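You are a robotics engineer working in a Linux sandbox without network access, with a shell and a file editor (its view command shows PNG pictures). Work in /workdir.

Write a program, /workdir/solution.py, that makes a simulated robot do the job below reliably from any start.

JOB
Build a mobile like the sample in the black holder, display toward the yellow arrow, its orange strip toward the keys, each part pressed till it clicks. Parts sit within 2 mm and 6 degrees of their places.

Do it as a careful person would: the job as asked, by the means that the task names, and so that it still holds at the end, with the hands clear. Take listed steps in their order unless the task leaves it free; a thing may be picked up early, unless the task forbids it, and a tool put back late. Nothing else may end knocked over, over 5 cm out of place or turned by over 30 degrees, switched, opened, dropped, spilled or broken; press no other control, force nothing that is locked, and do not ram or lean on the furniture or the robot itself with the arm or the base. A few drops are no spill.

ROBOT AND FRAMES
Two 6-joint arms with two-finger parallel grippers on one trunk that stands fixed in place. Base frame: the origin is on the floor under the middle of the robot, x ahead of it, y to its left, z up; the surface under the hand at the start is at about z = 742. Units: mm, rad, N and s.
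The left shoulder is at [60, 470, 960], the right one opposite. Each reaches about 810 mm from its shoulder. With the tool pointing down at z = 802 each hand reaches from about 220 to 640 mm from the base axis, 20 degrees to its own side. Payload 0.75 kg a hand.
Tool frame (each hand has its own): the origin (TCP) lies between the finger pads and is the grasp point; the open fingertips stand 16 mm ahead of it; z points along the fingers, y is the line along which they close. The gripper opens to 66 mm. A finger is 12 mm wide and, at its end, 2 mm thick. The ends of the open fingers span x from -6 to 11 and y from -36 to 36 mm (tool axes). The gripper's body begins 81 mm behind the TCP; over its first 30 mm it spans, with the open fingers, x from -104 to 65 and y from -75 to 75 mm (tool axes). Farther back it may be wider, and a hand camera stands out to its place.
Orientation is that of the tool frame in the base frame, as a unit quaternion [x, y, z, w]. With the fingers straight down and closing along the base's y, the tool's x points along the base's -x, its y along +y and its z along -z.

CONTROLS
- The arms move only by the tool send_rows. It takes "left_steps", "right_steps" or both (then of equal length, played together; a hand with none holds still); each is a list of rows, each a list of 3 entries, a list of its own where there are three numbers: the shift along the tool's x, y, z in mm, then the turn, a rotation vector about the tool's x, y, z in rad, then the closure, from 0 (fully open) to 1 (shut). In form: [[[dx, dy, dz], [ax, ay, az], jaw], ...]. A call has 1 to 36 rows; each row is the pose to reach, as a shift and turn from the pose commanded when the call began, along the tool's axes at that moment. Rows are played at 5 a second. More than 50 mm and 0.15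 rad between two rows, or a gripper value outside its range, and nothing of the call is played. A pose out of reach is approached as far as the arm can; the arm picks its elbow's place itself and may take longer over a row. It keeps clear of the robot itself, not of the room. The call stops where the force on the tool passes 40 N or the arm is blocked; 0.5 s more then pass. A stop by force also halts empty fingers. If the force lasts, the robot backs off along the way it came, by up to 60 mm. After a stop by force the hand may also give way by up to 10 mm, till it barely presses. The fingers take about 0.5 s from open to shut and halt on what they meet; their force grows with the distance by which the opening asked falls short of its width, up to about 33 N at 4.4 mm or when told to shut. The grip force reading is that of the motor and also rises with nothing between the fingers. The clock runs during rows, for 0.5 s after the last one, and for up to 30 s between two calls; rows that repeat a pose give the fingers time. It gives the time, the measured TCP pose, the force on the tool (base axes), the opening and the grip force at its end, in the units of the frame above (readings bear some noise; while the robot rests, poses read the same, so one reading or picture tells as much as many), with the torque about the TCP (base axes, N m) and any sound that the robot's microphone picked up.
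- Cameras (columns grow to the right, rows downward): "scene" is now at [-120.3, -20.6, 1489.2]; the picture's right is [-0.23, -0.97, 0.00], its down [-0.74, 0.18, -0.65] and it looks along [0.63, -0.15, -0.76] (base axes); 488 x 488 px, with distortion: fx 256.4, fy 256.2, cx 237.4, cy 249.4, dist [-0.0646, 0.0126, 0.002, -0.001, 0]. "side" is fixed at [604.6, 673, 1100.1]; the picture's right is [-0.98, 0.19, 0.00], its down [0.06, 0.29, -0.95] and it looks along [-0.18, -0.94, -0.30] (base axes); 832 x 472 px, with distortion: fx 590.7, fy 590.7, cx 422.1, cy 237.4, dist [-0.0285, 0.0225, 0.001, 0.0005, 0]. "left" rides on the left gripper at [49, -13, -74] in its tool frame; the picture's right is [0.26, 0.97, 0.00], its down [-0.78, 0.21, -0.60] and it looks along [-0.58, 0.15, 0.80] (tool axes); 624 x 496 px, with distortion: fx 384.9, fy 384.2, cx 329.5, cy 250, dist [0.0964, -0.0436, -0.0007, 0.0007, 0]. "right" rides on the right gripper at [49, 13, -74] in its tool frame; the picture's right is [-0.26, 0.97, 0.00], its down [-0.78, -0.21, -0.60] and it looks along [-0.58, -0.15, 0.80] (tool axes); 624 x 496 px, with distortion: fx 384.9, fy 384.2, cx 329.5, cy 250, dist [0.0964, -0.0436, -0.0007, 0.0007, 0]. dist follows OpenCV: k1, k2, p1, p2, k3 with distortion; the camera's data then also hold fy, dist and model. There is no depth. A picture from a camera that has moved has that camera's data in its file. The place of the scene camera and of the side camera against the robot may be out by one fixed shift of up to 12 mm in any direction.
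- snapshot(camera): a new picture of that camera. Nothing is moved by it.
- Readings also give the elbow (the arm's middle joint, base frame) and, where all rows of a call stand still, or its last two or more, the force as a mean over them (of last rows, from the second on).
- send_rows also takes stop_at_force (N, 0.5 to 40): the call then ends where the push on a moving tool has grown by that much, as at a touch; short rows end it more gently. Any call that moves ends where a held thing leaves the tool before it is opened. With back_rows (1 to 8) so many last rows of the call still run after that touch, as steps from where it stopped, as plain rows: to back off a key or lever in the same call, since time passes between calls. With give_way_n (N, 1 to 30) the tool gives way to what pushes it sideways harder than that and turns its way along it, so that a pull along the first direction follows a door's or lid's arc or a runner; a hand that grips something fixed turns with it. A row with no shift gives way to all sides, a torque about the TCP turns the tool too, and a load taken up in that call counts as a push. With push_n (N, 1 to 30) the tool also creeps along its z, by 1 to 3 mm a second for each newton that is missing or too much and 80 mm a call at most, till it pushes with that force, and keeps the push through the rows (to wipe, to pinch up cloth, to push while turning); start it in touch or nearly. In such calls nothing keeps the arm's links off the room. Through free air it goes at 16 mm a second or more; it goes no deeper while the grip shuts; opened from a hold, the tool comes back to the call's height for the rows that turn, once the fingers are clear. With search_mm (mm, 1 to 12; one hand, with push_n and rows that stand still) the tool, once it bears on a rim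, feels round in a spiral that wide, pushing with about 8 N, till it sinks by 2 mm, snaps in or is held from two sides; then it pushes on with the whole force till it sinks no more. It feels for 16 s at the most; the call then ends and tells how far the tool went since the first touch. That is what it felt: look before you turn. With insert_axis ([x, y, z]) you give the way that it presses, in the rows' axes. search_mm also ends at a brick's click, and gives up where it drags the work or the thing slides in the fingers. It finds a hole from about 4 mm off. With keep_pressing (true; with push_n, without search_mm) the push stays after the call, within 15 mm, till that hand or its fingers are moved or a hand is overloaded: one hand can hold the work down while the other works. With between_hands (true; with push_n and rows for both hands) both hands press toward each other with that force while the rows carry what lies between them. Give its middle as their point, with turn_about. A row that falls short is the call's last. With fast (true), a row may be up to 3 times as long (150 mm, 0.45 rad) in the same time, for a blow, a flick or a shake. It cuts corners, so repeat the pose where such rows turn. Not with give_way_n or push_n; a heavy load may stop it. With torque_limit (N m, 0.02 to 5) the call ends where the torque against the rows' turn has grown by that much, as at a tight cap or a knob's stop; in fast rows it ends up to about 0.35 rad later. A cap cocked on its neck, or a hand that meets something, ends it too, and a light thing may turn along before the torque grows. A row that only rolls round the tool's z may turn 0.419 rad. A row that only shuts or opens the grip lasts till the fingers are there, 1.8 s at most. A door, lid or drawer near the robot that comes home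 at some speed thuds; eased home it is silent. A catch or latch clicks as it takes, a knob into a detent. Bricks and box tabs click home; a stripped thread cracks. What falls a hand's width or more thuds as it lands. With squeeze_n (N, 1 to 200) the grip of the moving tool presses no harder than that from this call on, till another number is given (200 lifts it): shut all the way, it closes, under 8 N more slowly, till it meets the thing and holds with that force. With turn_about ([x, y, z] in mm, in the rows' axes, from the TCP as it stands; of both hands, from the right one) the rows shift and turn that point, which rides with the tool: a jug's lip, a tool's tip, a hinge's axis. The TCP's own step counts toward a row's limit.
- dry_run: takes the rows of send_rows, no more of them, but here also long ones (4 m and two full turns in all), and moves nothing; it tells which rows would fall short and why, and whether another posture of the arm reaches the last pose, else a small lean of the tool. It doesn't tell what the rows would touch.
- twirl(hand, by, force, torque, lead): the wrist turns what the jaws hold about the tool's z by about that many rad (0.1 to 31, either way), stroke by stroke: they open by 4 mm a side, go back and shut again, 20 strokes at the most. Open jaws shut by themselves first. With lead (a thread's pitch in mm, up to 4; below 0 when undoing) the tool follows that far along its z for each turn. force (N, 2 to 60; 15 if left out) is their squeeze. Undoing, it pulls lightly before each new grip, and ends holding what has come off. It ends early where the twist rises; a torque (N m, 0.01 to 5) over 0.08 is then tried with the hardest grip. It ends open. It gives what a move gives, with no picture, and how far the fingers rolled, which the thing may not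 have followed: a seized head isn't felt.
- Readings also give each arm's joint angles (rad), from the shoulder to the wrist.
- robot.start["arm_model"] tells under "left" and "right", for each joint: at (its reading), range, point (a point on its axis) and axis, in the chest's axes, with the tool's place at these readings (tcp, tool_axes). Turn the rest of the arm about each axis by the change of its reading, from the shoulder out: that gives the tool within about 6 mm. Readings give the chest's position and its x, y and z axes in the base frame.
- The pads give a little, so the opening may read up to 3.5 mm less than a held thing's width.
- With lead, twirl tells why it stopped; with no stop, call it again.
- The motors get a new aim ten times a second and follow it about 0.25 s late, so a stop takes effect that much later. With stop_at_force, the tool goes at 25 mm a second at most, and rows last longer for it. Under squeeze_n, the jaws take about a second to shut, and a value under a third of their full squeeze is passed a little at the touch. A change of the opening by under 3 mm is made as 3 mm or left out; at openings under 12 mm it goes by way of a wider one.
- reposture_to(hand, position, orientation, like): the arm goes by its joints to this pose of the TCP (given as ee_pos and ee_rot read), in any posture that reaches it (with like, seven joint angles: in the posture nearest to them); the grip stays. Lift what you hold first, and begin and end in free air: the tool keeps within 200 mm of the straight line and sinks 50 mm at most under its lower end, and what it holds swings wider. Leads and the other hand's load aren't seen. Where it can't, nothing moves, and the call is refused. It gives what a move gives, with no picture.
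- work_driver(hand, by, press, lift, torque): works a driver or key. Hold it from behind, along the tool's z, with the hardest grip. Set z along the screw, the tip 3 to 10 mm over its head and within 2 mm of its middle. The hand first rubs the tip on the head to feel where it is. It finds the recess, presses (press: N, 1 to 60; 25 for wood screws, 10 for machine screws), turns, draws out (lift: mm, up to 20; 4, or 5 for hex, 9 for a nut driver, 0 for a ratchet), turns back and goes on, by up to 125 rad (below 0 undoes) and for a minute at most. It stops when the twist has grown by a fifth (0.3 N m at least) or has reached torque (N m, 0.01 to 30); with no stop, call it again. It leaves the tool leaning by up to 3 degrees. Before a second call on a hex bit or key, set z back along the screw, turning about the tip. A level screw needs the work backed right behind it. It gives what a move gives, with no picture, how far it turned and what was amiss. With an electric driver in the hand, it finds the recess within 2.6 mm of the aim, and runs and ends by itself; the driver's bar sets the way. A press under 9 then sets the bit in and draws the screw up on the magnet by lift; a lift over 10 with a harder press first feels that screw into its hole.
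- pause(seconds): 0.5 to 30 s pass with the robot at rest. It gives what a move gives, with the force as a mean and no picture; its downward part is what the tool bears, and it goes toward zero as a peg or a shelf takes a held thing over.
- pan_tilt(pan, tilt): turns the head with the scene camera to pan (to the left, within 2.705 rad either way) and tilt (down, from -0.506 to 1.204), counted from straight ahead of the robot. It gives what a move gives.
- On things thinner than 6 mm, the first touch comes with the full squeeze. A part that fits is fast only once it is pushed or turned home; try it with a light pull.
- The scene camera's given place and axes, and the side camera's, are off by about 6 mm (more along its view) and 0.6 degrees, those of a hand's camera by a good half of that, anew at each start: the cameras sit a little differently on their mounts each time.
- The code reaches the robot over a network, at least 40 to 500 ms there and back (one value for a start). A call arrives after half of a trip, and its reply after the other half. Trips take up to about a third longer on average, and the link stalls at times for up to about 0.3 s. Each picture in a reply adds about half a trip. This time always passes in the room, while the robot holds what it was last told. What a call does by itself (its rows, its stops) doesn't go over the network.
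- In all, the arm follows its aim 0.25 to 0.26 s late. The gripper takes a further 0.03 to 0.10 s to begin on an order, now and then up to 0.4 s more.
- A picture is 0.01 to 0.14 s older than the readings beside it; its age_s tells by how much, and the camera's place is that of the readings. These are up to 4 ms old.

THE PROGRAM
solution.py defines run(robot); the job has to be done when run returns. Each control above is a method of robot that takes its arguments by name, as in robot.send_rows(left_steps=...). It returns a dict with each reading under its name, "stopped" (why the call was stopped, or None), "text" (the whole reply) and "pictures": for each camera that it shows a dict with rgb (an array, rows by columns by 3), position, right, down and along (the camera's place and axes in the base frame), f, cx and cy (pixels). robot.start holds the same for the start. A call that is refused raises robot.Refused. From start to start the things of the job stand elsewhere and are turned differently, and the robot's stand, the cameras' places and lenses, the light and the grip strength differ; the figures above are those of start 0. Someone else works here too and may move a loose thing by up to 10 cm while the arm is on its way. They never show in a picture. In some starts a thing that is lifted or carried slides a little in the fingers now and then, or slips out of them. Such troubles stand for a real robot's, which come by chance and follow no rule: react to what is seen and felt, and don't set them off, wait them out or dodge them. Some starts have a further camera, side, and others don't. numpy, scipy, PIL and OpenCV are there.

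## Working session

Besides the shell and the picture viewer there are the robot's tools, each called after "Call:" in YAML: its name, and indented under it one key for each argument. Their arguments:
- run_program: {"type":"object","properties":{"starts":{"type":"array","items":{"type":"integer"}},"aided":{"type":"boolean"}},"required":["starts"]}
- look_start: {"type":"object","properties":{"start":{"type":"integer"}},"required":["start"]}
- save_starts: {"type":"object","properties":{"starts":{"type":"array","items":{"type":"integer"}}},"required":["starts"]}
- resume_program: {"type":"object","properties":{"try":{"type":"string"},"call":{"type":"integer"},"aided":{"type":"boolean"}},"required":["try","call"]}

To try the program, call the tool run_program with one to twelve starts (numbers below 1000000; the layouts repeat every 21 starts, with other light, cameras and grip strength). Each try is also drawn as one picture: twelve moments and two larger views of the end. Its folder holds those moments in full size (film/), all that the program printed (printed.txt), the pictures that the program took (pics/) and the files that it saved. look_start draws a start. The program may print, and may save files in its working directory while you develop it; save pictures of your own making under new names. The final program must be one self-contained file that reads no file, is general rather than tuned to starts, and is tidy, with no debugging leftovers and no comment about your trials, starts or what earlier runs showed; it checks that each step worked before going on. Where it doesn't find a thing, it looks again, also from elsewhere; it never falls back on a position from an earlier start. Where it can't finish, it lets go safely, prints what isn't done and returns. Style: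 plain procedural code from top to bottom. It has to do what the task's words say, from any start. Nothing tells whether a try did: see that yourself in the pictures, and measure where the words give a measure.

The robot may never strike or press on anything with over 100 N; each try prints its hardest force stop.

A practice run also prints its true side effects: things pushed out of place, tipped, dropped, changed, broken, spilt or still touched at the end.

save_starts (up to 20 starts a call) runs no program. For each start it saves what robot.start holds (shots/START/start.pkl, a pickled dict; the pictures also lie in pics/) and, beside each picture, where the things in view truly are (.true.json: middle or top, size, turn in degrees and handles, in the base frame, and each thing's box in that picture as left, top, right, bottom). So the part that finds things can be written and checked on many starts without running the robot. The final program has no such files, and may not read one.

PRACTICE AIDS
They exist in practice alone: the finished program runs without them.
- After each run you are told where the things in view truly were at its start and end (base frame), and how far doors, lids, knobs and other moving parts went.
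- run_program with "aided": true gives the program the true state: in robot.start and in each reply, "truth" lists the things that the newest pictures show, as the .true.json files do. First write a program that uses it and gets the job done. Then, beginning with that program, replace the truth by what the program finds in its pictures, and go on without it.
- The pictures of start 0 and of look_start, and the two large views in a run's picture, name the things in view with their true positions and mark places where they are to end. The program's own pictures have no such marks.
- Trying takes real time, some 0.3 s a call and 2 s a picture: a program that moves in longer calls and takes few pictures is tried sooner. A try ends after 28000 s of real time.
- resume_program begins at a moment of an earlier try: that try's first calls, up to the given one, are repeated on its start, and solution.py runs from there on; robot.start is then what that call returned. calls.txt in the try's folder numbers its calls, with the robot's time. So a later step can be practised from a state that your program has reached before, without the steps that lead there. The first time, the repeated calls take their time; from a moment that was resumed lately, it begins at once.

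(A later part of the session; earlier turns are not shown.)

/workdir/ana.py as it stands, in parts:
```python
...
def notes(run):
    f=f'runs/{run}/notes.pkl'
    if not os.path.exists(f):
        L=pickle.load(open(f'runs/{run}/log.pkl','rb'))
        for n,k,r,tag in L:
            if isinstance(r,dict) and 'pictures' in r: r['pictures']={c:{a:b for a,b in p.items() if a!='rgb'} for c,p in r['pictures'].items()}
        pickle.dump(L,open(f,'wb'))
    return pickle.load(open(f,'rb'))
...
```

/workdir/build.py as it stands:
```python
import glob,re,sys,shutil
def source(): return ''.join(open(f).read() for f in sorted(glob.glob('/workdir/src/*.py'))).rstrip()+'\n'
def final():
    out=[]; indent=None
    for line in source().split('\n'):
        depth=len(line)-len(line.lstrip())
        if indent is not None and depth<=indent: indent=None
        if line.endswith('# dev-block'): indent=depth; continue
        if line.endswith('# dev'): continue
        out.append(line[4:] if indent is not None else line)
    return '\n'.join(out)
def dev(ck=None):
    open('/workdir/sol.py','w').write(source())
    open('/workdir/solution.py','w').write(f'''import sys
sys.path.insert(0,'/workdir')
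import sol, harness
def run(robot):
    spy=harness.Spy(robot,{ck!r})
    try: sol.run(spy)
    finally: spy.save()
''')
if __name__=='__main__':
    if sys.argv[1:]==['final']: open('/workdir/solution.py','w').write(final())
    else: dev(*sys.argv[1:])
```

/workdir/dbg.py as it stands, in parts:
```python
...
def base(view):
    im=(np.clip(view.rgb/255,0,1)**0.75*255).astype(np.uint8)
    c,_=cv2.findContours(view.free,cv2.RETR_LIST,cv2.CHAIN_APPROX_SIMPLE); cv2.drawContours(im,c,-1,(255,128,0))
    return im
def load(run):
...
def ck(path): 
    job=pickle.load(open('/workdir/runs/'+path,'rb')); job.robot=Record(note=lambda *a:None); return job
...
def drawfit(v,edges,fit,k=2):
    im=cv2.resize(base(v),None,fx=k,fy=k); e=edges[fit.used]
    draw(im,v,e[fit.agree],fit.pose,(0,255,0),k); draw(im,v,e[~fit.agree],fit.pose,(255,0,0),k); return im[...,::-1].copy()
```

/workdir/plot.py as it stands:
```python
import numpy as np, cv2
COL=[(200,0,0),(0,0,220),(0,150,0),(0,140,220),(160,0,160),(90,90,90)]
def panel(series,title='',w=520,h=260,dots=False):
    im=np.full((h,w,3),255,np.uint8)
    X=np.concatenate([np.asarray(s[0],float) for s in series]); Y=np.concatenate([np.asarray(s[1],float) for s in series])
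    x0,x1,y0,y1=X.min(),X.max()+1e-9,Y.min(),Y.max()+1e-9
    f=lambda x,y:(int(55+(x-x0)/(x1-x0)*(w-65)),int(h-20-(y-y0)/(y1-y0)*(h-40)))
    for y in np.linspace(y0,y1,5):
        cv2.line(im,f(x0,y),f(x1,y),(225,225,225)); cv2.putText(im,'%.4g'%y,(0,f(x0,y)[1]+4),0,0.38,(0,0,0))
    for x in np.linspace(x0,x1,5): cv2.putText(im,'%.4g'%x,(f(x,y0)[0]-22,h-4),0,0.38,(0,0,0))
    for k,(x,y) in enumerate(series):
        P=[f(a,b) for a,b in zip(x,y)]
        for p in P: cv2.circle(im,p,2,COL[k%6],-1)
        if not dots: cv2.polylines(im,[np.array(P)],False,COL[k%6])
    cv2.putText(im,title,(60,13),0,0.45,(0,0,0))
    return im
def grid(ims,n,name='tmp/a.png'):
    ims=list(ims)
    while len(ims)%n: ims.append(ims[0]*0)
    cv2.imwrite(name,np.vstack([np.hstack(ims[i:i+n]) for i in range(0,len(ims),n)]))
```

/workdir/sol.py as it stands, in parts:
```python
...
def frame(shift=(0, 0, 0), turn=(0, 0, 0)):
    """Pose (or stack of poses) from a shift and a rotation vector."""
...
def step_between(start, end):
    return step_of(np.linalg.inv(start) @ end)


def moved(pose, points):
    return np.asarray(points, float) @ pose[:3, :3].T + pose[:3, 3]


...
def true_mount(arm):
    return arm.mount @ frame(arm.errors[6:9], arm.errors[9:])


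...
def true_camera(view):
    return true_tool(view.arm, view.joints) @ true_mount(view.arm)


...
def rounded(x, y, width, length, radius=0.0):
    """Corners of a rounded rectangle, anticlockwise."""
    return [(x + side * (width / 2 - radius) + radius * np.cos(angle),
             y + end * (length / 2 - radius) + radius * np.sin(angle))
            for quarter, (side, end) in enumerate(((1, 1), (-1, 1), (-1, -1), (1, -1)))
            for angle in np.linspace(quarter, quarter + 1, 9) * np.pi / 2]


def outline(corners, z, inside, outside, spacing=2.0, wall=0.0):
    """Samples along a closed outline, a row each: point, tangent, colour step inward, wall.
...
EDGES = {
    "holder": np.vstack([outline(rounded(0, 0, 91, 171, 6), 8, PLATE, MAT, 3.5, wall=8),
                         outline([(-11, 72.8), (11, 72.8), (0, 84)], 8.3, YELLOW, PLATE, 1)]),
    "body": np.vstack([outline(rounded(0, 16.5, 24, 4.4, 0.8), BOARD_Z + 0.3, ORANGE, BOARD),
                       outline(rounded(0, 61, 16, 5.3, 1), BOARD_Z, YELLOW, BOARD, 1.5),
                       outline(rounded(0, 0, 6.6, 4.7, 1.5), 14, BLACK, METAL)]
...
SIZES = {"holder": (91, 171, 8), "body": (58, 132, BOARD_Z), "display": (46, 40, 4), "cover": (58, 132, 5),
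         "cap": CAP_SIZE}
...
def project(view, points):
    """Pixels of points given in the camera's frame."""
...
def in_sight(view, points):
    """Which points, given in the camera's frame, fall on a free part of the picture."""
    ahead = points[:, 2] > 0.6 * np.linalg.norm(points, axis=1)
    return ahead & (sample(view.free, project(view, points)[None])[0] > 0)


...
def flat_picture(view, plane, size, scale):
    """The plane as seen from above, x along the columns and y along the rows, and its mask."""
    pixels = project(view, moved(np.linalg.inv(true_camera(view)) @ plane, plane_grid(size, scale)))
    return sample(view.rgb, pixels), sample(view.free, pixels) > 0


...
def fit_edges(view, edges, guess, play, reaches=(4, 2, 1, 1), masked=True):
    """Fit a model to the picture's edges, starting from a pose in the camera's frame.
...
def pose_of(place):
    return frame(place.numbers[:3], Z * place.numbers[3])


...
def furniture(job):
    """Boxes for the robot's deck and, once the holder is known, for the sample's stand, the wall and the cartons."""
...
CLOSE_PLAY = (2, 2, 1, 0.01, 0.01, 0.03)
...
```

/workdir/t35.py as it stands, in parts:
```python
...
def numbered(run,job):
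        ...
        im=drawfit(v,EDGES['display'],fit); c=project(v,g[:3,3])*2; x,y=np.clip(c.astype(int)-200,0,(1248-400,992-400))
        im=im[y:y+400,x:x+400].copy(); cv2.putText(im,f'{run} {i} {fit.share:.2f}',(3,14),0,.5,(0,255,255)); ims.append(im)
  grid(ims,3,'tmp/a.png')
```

View /workdir/tmp/a.png

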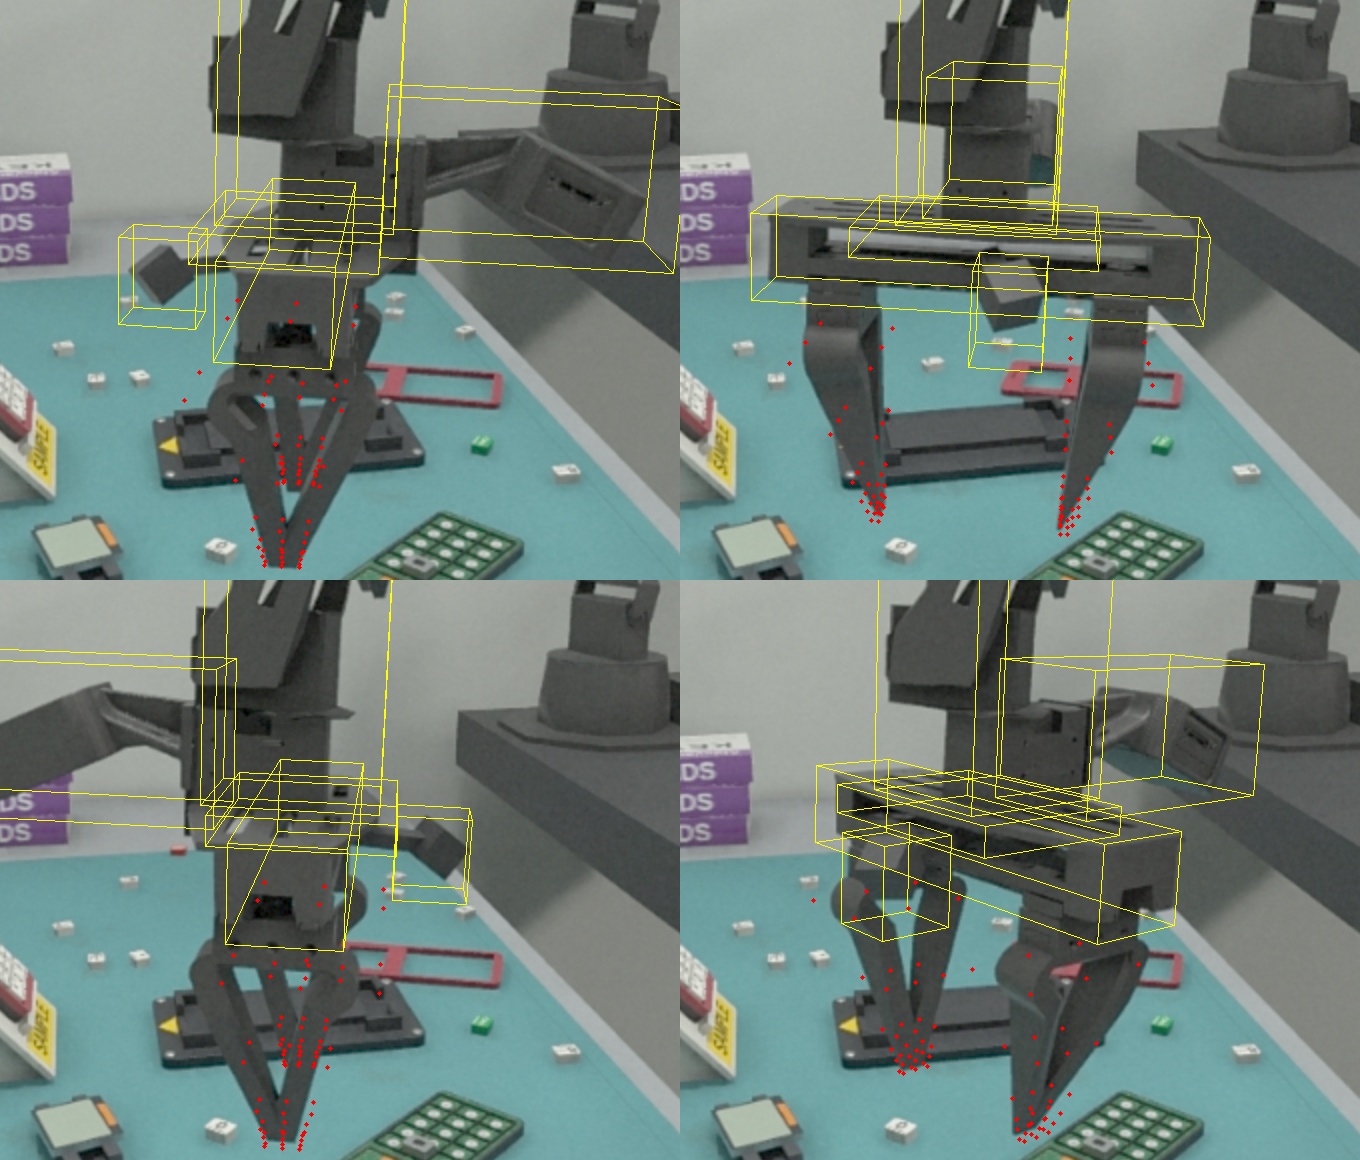

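```bash
cd /workdir; export OPENBLAS_NUM_THREADS=1; cat > t40.py <<'E'
from t35 import *
import itertools
def drawbox(im,v,b,k,col=(0,255,255)):
    inv,half=b; T=np.linalg.inv(true_camera(v))@np.linalg.inv(inv)
    c=np.array(list(itertools.product(*zip(-half,half))))
    for a in range(8):
        for d in (1,2,4):
            if not a&d:
                P=moved(T,np.linspace(c[a],c[a|d],20)); P=P[P[:,2]>0.6*np.linalg.norm(P,axis=1)]
                if len(P)>1: cv2.polylines(im,[(project(v,P)*k).astype(np.int32)],False,col,1)
if __name__=='__main__':
  ims=[]
  for run in ('022_start4','022_start15','022_start8'):
    job=ck(run+'/ck_last.pkl'); V=numbered(run,job); H=pose_of(job.holder.place)
    slope=H@frame((0,150,0),X*np.radians(52))
    pts=moved(slope,[(x,y,0) for x in (-45,45) for y in (10,60,120,170)])
    sc={i:in_sight(v,moved(np.linalg.inv(true_camera(v)),pts)).sum()+abs(moved(np.linalg.inv(H),true_camera(v)[:3,3])[0])/200 for i,v in V.items()}
    for i in sorted(sc,key=lambda i:-sc[i])[:2]:
        v=V[i]; im=base(v)[...,::-1].copy(); drawbox(im,v,furniture(job)[1],1); ims.append(im)
  grid(ims,2,'tmp/a.png')
E
python t40.py
```

```text
(no output)
```

View /workdir/tmp/a.png

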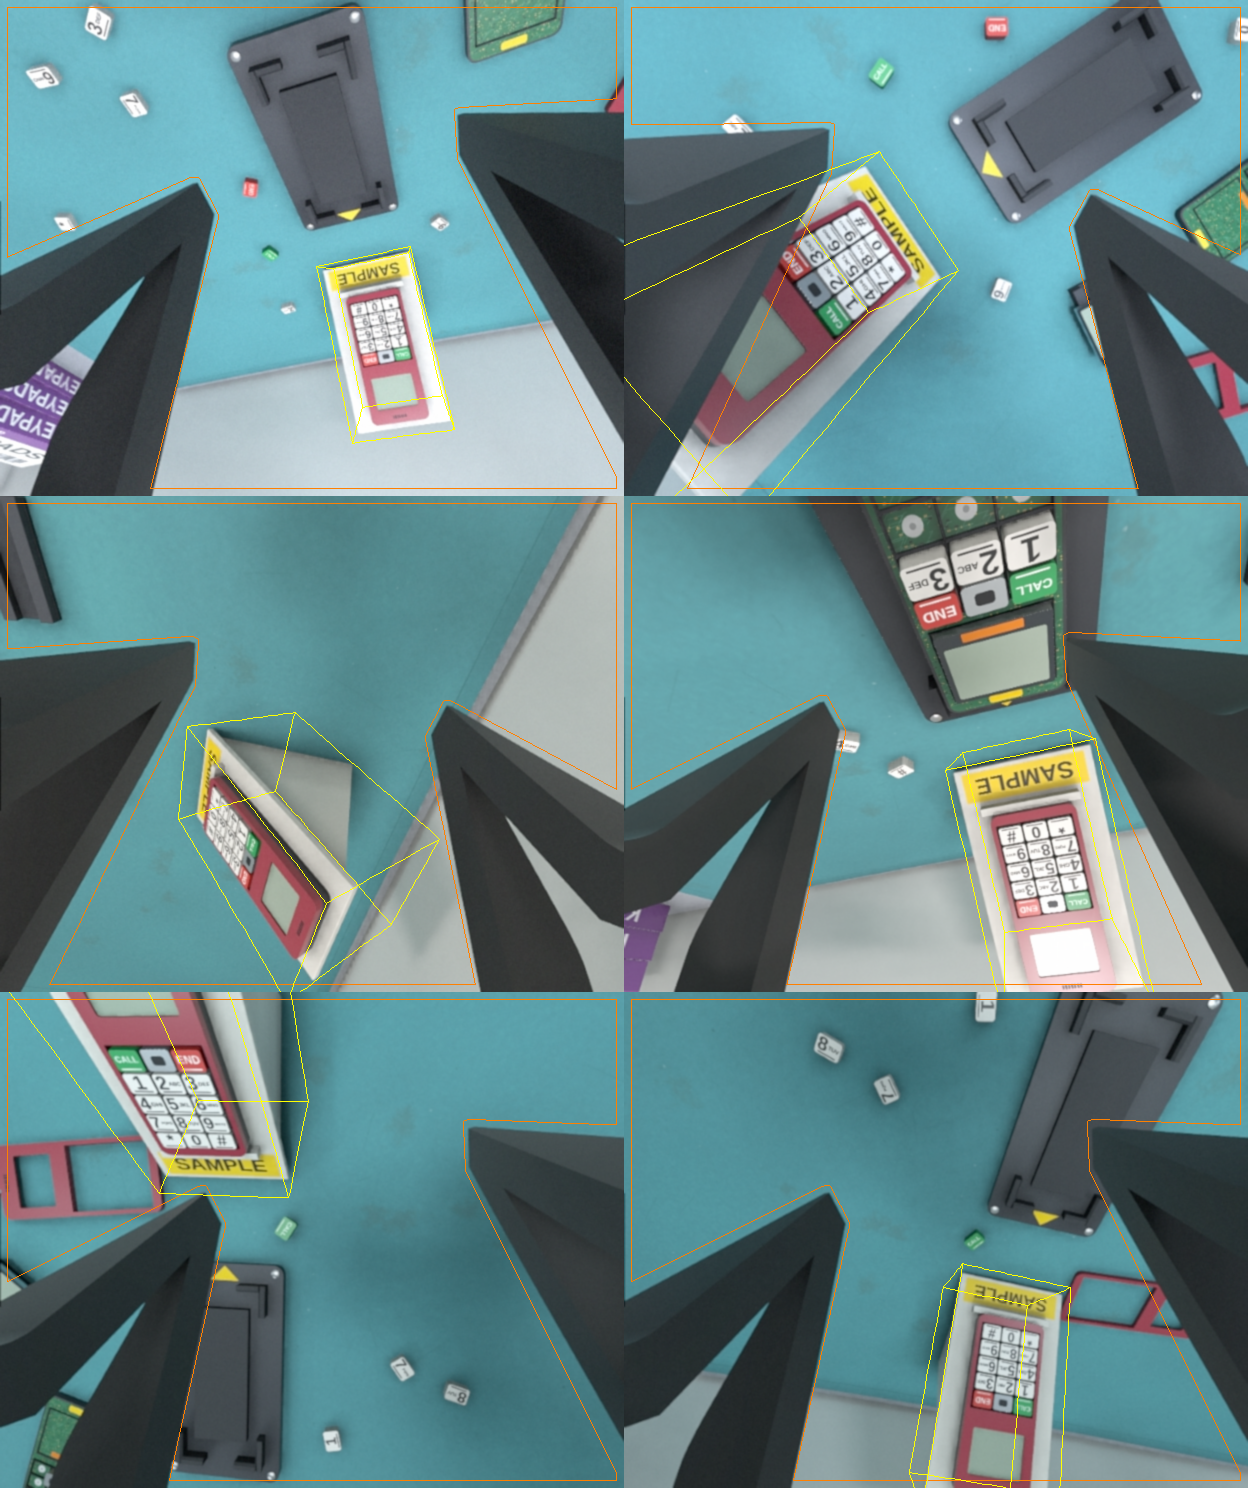

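```bash
cd /workdir; export OPENBLAS_NUM_THREADS=1; cat > t41.py <<'E'
# cache views with display / cover truth-like poses for tuning edge models
from t35 import *
from ana import notes
out=[]
for s in (0,1,2,3,4,5,6,7,8,9,10,13,15):
    run=f'022_start{s}' if s!=3 else '021_start3'
    try: job=ck(run+'/ck_last.pkl')
    except Exception as e: print(run,e); continue
    V=numbered(run,job); load=None; places={}; state={}
    N=[x for x in notes(run)[1:]]; i=0; held={}
    for n,k,r,tag in N:
        if isinstance(r,dict) and 'text' in r:
            i+=1
            if i in V:
                v=V[i]; v.arm=Record(**{**v.arm.__dict__,'width':v.width,'load':None})
                cam=true_camera(v); ld=held.get(v.arm.hand)
                for name in ('display','cover'):
                    if ld is not None and tag==name: g=np.linalg.inv(true_mount(v.arm))@ld; kind='held'
                    elif name in places and (tag==name or tag in ('','body')):
                        P=frame(places[name][:3],Z*places[name][3]); g=np.linalg.inv(cam)@P; kind='seat' if P[2,3]>758 else 'loose'
                    else: continue
                    if in_sight(v,moved(g,EDGES[name][:,:3])).mean()>0.45 and np.linalg.norm(g[:3,3])<(260 if name=='display' else 300):
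                        v.rgb=v.rgb.astype(np.float16); out.append((run,i,name,kind,g,v))
        elif n=='observe': places=r[4]
        elif n=='state': held[r[0]]=r[4]
    print(run,len(out))
pickle.dump(out,open('tmp/large_views.pkl','wb'))
import collections; print(collections.Counter((o[2],o[3]) for o in out))
E
python t41.py; cat > t42.py <<'E'
from dbg import *
D=pickle.load(open('tmp/large_views.pkl','rb'))
for o in D: o[5].rgb=o[5].rgb.astype(np.float32)
def flat(v,g,name,k):
    w,l,h=SIZES[name]; rgb,_=flat_picture(v,true_camera(v)@g@frame(Z*h),(int((w+12)*k),int((l+12)*k)),k)
    im=(np.clip(rgb/255,0,1)**.75*255).astype(np.uint8)[...,::-1].copy()
    for p in EDGES[name][:,:2]: cv2.circle(im,(int(round(p[0]*k+(im.shape[1]-1)/2)),int(round(p[1]*k+(im.shape[0]-1)/2))),1,(255,0,255),-1)
    return im[::-1].copy()
if __name__=='__main__':
  ims=[]; seen=set()
  for run,i,name,kind,g,v in sorted(D,key=lambda o:np.linalg.norm(o[4][:3,3])):
    if name=='display' and kind=='loose' and run not in seen and len(ims)<9:
        fit=fit_edges(v,EDGES[name],g,CLOSE_PLAY,(3,2,1,1)); seen.add(run)
        im=flat(v,fit.pose,name,7); cv2.putText(im,f'{run} {i} {fit.share:.2f}',(3,14),0,.5,(0,255,255)); ims.append(im)
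  grid(ims,3,'tmp/a.png')
E
python t42.py
```

```text
022_start0 25
022_start1 30
022_start2 52
021_start3 56
022_start4 59
022_start5 99
022_start6 103
022_start7 112
022_start8 115
022_start9 122
022_start10 125
022_start13 129
022_start15 179
Counter({('display', 'loose'): 92, ('cover', 'held'): 45, ('cover', 'loose'): 20, ('display', 'held'): 16, ('display', 'seat'): 6})
```

View /workdir/tmp/a.png

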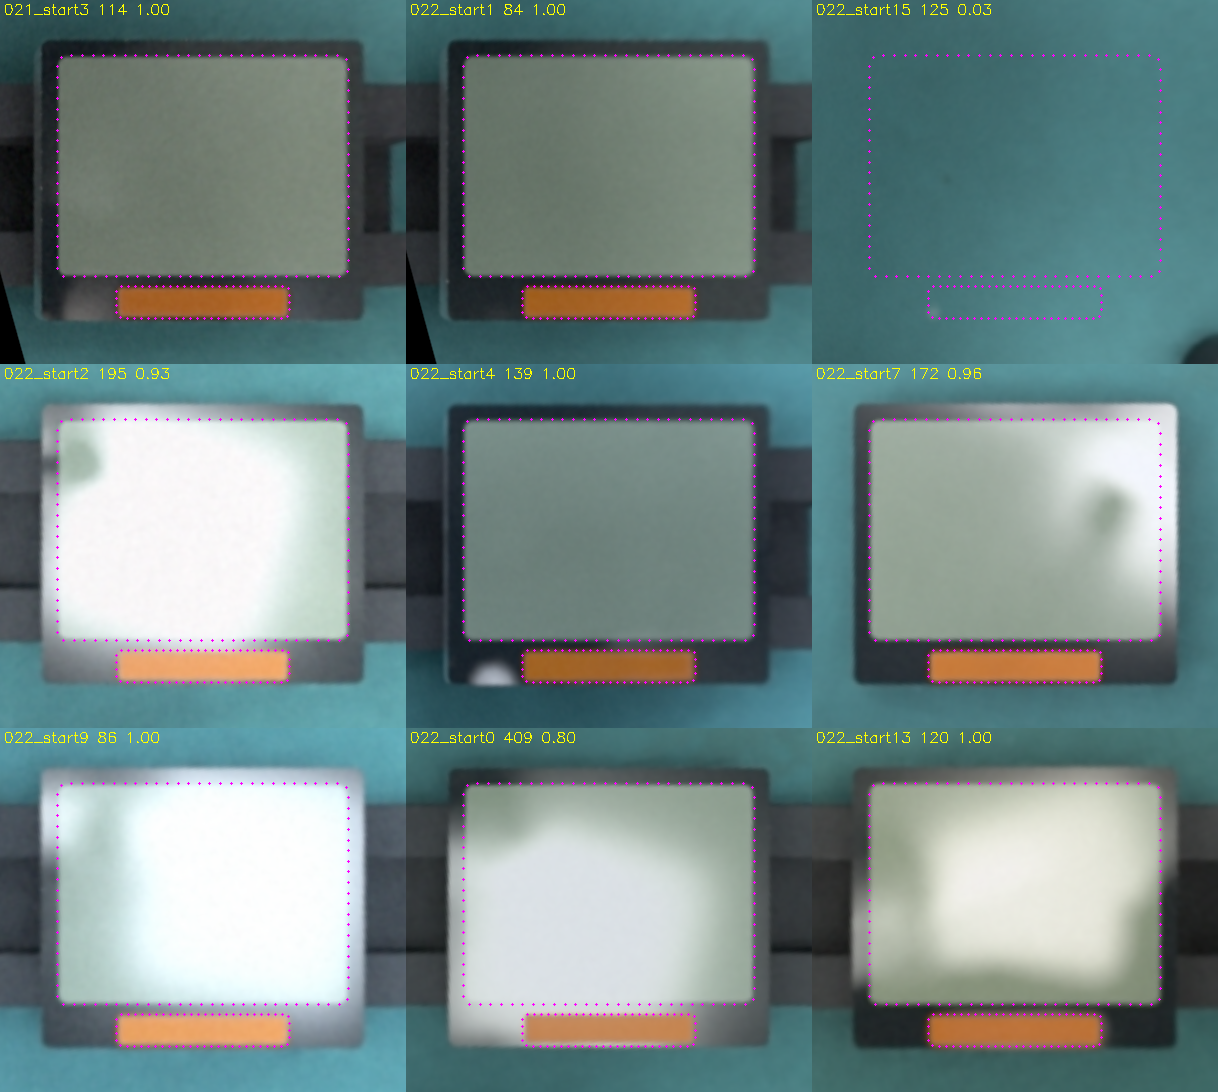

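```bash
cd /workdir; export OPENBLAS_NUM_THREADS=1; cat > t43.py <<'E'
from t42 import *
def stats(name,E,label):
    for kind in ('loose','held','seat'):
        S=[];P=[]
        for run,i,n,k,g,v in D:
            if n==name and k==kind:
                fit=fit_edges(v,E,g,(2,2,2,.05,.05,.05) if k=='held' else CLOSE_PLAY,(4,3,2,1,1) if k=='held' else (3,2,1,1))
                if fit: S.append(fit.share); P.append(step_between(g,fit.pose)*DEG)
        if S: S=np.array(S); P=np.array(P)[S>.4]; print(label,kind,len(S),'share pct',np.percentile(S,[0,5,15,50]),'sd',P.std(0)[[0,1,2,5]],'mean',P.mean(0)[[0,1,2,5]])
stats('display',EDGES['display'],'old')
scr=outline(rounded(0, 2.25, 41.5, 31.5, 1.2), 4, SCREEN, BLACK, 1.5)
stats('display',np.vstack([scr,outline(rounded(0, -17.2, 24.7, 4.5, 0.8), 4, ORANGE, (128,128,128), 1)]),'chroma')
stats('cover',EDGES['cover'],'old')
for G,wall in (((135,135,135),5),((135,135,135),0),((100,130,130),5),((100,110,110),5),((100,110,110),0),((135,135,135),4.5)):
    E=np.vstack([outline(rounded(0, 0, 58, 132, 6), 5, RED, G, 3,wall),outline(rounded(0, -26.1, 51.3, 66.7)[::-1], 5, RED,G, 3,wall),outline(rounded(0, 35.95, 40.8, 31)[::-1], 5, RED,G,2,wall)])
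    stats('cover',E,f'{G} {wall}')
E
python t43.py
```

```text
old loose 92 share pct [0.   0.16 0.62 0.78] sd [0.39 0.46 0.74 0.12] mean [ 0.02 -0.15 -0.19 -0.  ]
old held 16 share pct [0.66 0.67 0.68 0.97] sd [0.61 0.46 1.48 0.89] mean [-0.27 -0.29  0.86  0.56]
old seat 6 share pct [0.56 0.62 0.74 0.83] sd [0.16 0.23 0.12 0.1 ] mean [ 0.21 -0.08 -0.09  0.  ]
chroma loose 92 share pct [0.   0.16 0.87 0.98] sd [0.43 0.53 0.64 0.12] mean [ 0.16 -0.16 -1.2  -0.  ]
chroma held 16 share pct [0.64 0.65 0.68 0.98] sd [0.72 0.49 1.65 1.1 ] mean [-0.2  -0.35  0.46  0.38]
chroma seat 6 share pct [0.8  0.8  0.81 0.83] sd [0.23 0.3  0.36 0.13] mean [ 0.15 -0.14 -1.2  -0.  ]
old loose 20 share pct [0.09 0.13 0.47 1.  ] sd [0.97 0.89 0.61 0.17] mean [-0.07  0.28  0.51 -0.01]
old held 45 share pct [0.54 0.57 0.59 0.63] sd [0.28 0.72 0.52 0.4 ] mean [-0.23 -1.12  0.28 -0.23]
(135, 135, 135) 5 loose 20 share pct [0.   0.02 0.69 0.87] sd [0.65 0.91 0.57 0.17] mean [0.35 0.27 0.91 0.06]
(135, 135, 135) 5 held 45 share pct [0.61 0.63 0.67 0.69] sd [0.11 0.25 0.44 0.21] mean [ 0.12 -0.26  0.72  0.14]
(135, 135, 135) 0 loose 20 share pct [0.   0.   0.57 0.92] sd [0.37 0.95 0.94 0.17] mean [ 0.11  0.31 -0.45 -0.02]
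(135, 135, 135) 0 held 45 share pct [0.75 0.76 0.77 0.82] sd [0.07 0.26 0.33 0.17] mean [ 0.07 -0.29  0.3   0.11]
(100, 130, 130) 5 loose 20 share pct [0.   0.01 0.62 0.9 ] sd [0.68 0.88 0.72 0.17] mean [0.36 0.28 1.68 0.06]
(100, 130, 130) 5 held 45 share pct [0.61 0.62 0.68 0.72] sd [0.19 0.28 0.78 0.24] mean [ 0.02 -0.3   0.85  0.01]
(100, 110, 110) 5 loose 20 share pct [0.   0.01 0.59 0.81] sd [0.66 0.87 0.66 0.19] mean [0.4  0.27 2.11 0.04]
(100, 110, 110) 5 held 45 share pct [0.54 0.57 0.61 0.65] sd [0.2  0.35 0.83 0.24] mean [ 0.02 -0.36  0.9   0.01]
(100, 110, 110) 0 loose 20 share pct [0.   0.01 0.39 1.  ] sd [0.39 0.85 0.61 0.16] mean [0.14 0.19 0.32 0.01]
(100, 110, 110) 0 held 45 share pct [0.61 0.63 0.65 0.69] sd [0.28 0.82 0.52 0.36] mean [-0.28 -1.15  0.08 -0.34]
(135, 135, 135) 4.5 loose 20 share pct [0.   0.01 0.64 0.87] sd [0.66 0.9  0.58 0.17] mean [0.33 0.29 0.75 0.06]
(135, 135, 135) 4.5 held 45 share pct [0.57 0.59 0.65 0.69] sd [0.11 0.25 0.49 0.21] mean [ 0.11 -0.27  0.58  0.14]
```

```bash
cd /workdir; export OPENBLAS_NUM_THREADS=1; cat > t44.py <<'E'
from t42 import *
G=(135,135,135)
E={'cover':np.vstack([outline(rounded(0, 0, 58, 132, 6), 5, RED, G, 3),outline(rounded(0, -26.1, 51.3, 66.7)[::-1], 5, RED,G, 3),outline(rounded(0, 35.95, 40.8, 31)[::-1], 5, RED,G,2)]),
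'display':np.vstack([outline(rounded(0, 2.25, 41.5, 31.5, 1.2), 4, SCREEN, BLACK, 1.5),outline(rounded(0, -17.2, 24.7, 4.5, 0.8), 4, ORANGE, (100,100,100), 1)])}
ims=[]; seen=set()
for run,i,n,k,g,v in D:
    if k=='held' and (run,n) not in seen:
        fit=fit_edges(v,E[n],g,(2,2,2,.05,.05,.05),(4,3,2,1,1))
        print(run,i,n,'%.2f'%fit.share,step_between(g,fit.pose)*DEG)
        if fit.share<.85:
            seen.add((run,n)); im=drawfit(v,E[n],fit,1); cv2.putText(im,f'{run} {i} {fit.share:.2f}',(3,14),0,.5,(0,255,255)); ims.append(im)
grid(ims[:4],2,'tmp/a.png')
E
python t44.py
```

```text
022_start1 95 display 1.00 [-0.35  0.29  1.08  2.21 -0.06  0.03]
022_start2 207 display 0.81 [-0.13 -0.41  0.2  -0.43 -0.2   0.01]
021_start3 124 display 1.00 [ 1.37 -0.18  0.47 -0.59 -0.09  0.15]
021_start3 964 cover 0.89 [-0.05 -0.37  0.75 -0.41 -0.04  0.4 ]
022_start4 149 display 1.00 [ 0.1  -0.71  0.88 -4.02  0.1   0.18]
022_start6 224 display 0.99 [-0.89 -0.27 -0.51 -1.67 -0.4   0.02]
022_start7 142 display 0.96 [ 0.14 -0.85 -0.83  0.48 -0.06  0.06]
022_start7 182 display 1.00 [ 0.09 -1.29 -0.22  0.39  0.58  0.01]
022_start7 948 cover 0.81 [ 0.29 -0.67 -0.17 -0.15 -0.41 -0.4 ]
022_start9 96 display 0.67 [-1.07  0.28  3.48  4.54 -6.2   2.21]
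022_start9 843 cover 0.80 [-0.13  0.86 -0.38 -0.07 -0.55  0.56]
022_start10 103 display 1.00 [-0.2  -0.66  0.87 -1.65  0.21 -0.  ]
022_start10 133 display 0.90 [-0.4  -0.56 -0.02  0.31 -0.21  0.01]
022_start13 132 display 0.94 [ 0.15 -0.03 -0.77  0.47 -0.07  0.15]
022_start13 155 display 1.00 [-0.29 -0.73  0.07  0.76  0.51 -0.09]
022_start15 151 display 1.00 [ 0.03 -0.22 -0.49  0.5  -0.19 -0.01]
022_start15 951 cover 0.89 [ 0.09  0.07 -0.16 -0.46  0.04  0.09]
022_start15 953 cover 0.90 [ 0.07  0.07 -0.18 -0.47 -0.04  0.08]
022_start15 955 cover 0.86 [ 0.08  0.06 -0.16 -0.46  0.03  0.09]
022_start15 957 cover 0.89 [ 0.08  0.08 -0.17 -0.48 -0.02  0.09]
022_start15 959 cover 0.87 [ 0.07  0.08 -0.18 -0.47 -0.01  0.08]
022_start15 961 cover 0.86 [ 0.09  0.07 -0.16 -0.47  0.27  0.1 ]
022_start15 983 cover 0.77 [ 0.04 -0.27  0.35 -0.41 -0.04  0.09]
```

View /workdir/tmp/a.png

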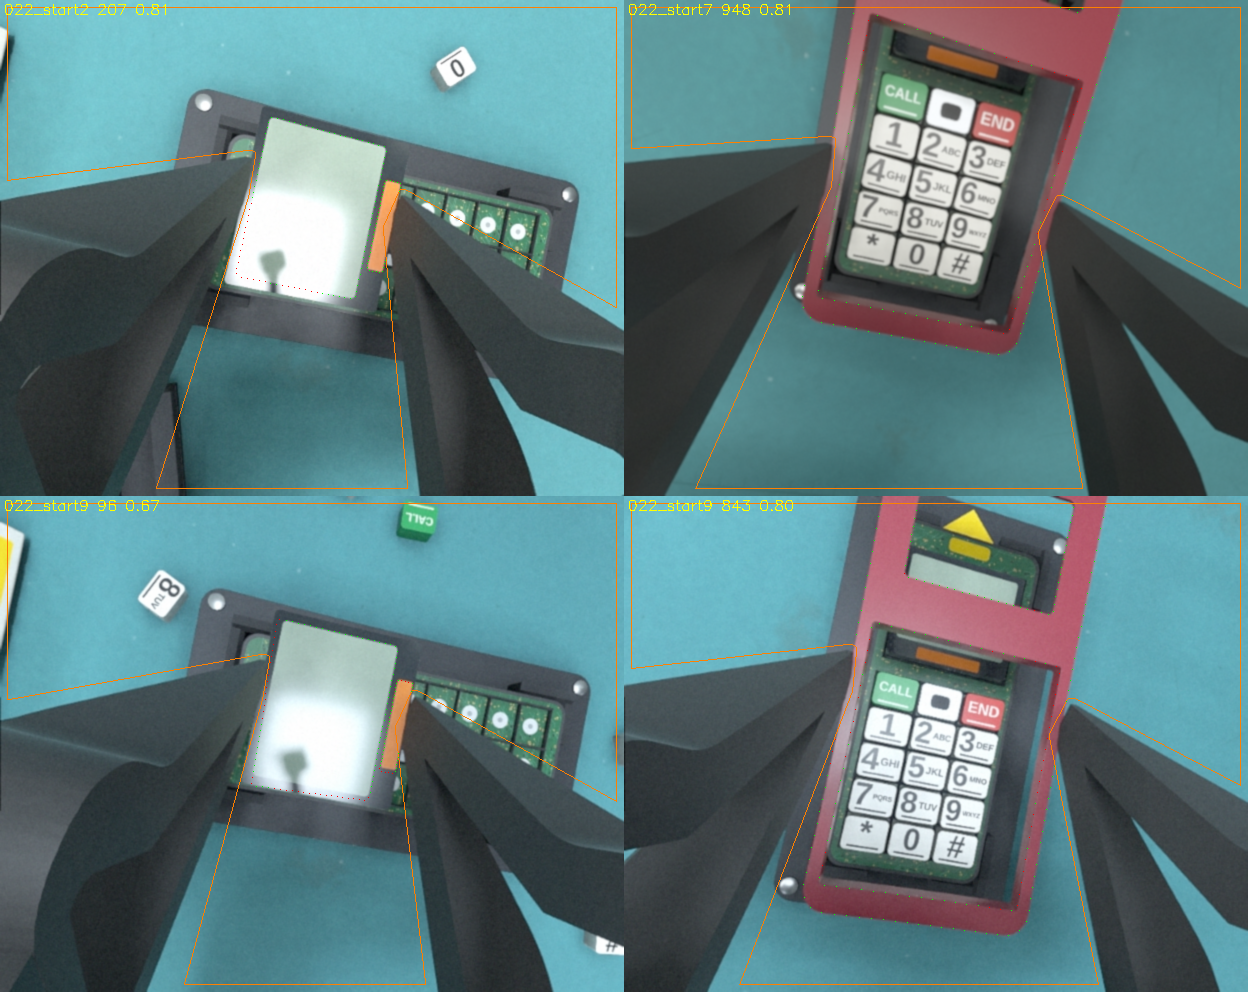

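```bash
cd /workdir; export OPENBLAS_NUM_THREADS=1; cat > t44.py <<'E'
from t42 import *
E=np.vstack([outline(rounded(0, 2.25, 41.5, 31.5, 1.2), 4, SCREEN, BLACK, 1.5),outline(rounded(0, -17.2, 24.7, 4.5, 0.8), 4, ORANGE, (100,100,100), 1)])
def ung(v,t,k): return Record(**{**vars(v),'free':v.free*(1-cv2.dilate((v.rgb.min(2)>t).astype(np.uint8),np.ones((k,k))))})
for t,k in ((999,1),(205,3),(205,9),(190,3),(190,9)):
  for kind in ('loose','held','seat'):
    S=[];P=[];U=[]
    for run,i,n,kk,g,v in D:
        if n=='display' and kk==kind and run!='022_start15':
            fit=fit_edges(ung(v,t,k),E,g,(2,2,2,.05,.05,.05) if kk=='held' else CLOSE_PLAY,(4,3,2,1,1) if kk=='held' else (3,2,1,1))
            if fit and fit.share>.3: S.append(fit.share); U.append(fit.seen); P.append(step_between(g,fit.pose)*DEG)
    P=np.array(P); print(t,k,kind,len(S),'share',np.percentile(S,[0,5,15,50]),'seen',np.percentile(U,[0,15,50]),'sd',P.std(0),'mean',P.mean(0)[:3])
E
python t44.py
```

```text
999 1 loose 85 share [0.69 0.75 0.81 0.96] seen [0.54 0.79 0.91] sd [0.37 0.47 0.96 0.17 0.14 0.13] mean [-0.01 -0.2   0.27]
999 1 held 15 share [0.66 0.67 0.68 0.96] seen [0.59 0.61 0.81] sd [0.61 0.47 1.47 2.31 2.62 0.89] mean [-0.28 -0.3   0.93]
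999 1 seat 6 share [0.72 0.74 0.78 0.83] seen [0.72 0.78 0.83] sd [0.16 0.24 0.19 0.02 0.08 0.1 ] mean [ 0.2  -0.07 -0.2 ]
205 3 loose 85 share [0.82 0.89 0.92 1.  ] seen [0.29 0.67 0.81] sd [0.36 0.47 0.85 0.17 0.19 0.12] mean [ 0.01 -0.23  0.09]
205 3 held 15 share [0.99 0.99 0.99 1.  ] seen [0.69 0.79 0.81] sd [0.46 0.35 0.57 1.57 0.28 0.06] mean [ 0.   -0.5   0.19]
205 3 seat 6 share [1. 1. 1. 1.] seen [0.49 0.7  0.78] sd [0.16 0.23 0.15 0.02 0.05 0.08] mean [ 0.23 -0.09 -0.16]
205 9 loose 85 share [0.84 0.89 0.92 1.  ] seen [0.21 0.6  0.7 ] sd [0.37 0.47 0.63 0.14 0.17 0.12] mean [ 0.03 -0.22 -0.19]
205 9 held 15 share [0.99 1.   1.   1.  ] seen [0.66 0.78 0.81] sd [0.46 0.35 0.57 1.6  0.31 0.07] mean [ 0.   -0.5   0.19]
205 9 seat 6 share [1. 1. 1. 1.] seen [0.42 0.63 0.76] sd [0.17 0.24 0.14 0.01 0.04 0.09] mean [ 0.24 -0.09 -0.16]
190 3 loose 85 share [0.82 0.89 0.94 1.  ] seen [0.24 0.61 0.74] sd [0.36 0.47 0.67 0.14 0.17 0.12] mean [ 0.02 -0.22 -0.1 ]
190 3 held 15 share [0.99 1.   1.   1.  ] seen [0.67 0.78 0.81] sd [0.46 0.35 0.57 1.59 0.31 0.07] mean [ 0.   -0.5   0.19]
190 3 seat 6 share [1. 1. 1. 1.] seen [0.4  0.67 0.77] sd [0.16 0.23 0.13 0.01 0.04 0.07] mean [ 0.23 -0.09 -0.15]
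190 9 loose 85 share [0.84 0.91 0.94 1.  ] seen [0.16 0.52 0.65] sd [0.37 0.48 0.62 0.12 0.16 0.14] mean [ 0.03 -0.22 -0.24]
190 9 held 15 share [0.99 1.   1.   1.  ] seen [0.58 0.73 0.81] sd [0.46 0.35 0.57 1.6  0.3  0.07] mean [ 0.   -0.5   0.19]
190 9 seat 6 share [1. 1. 1. 1.] seen [0.32 0.56 0.71] sd [0.17 0.23 0.13 0.02 0.03 0.07] mean [ 0.24 -0.09 -0.15]
```

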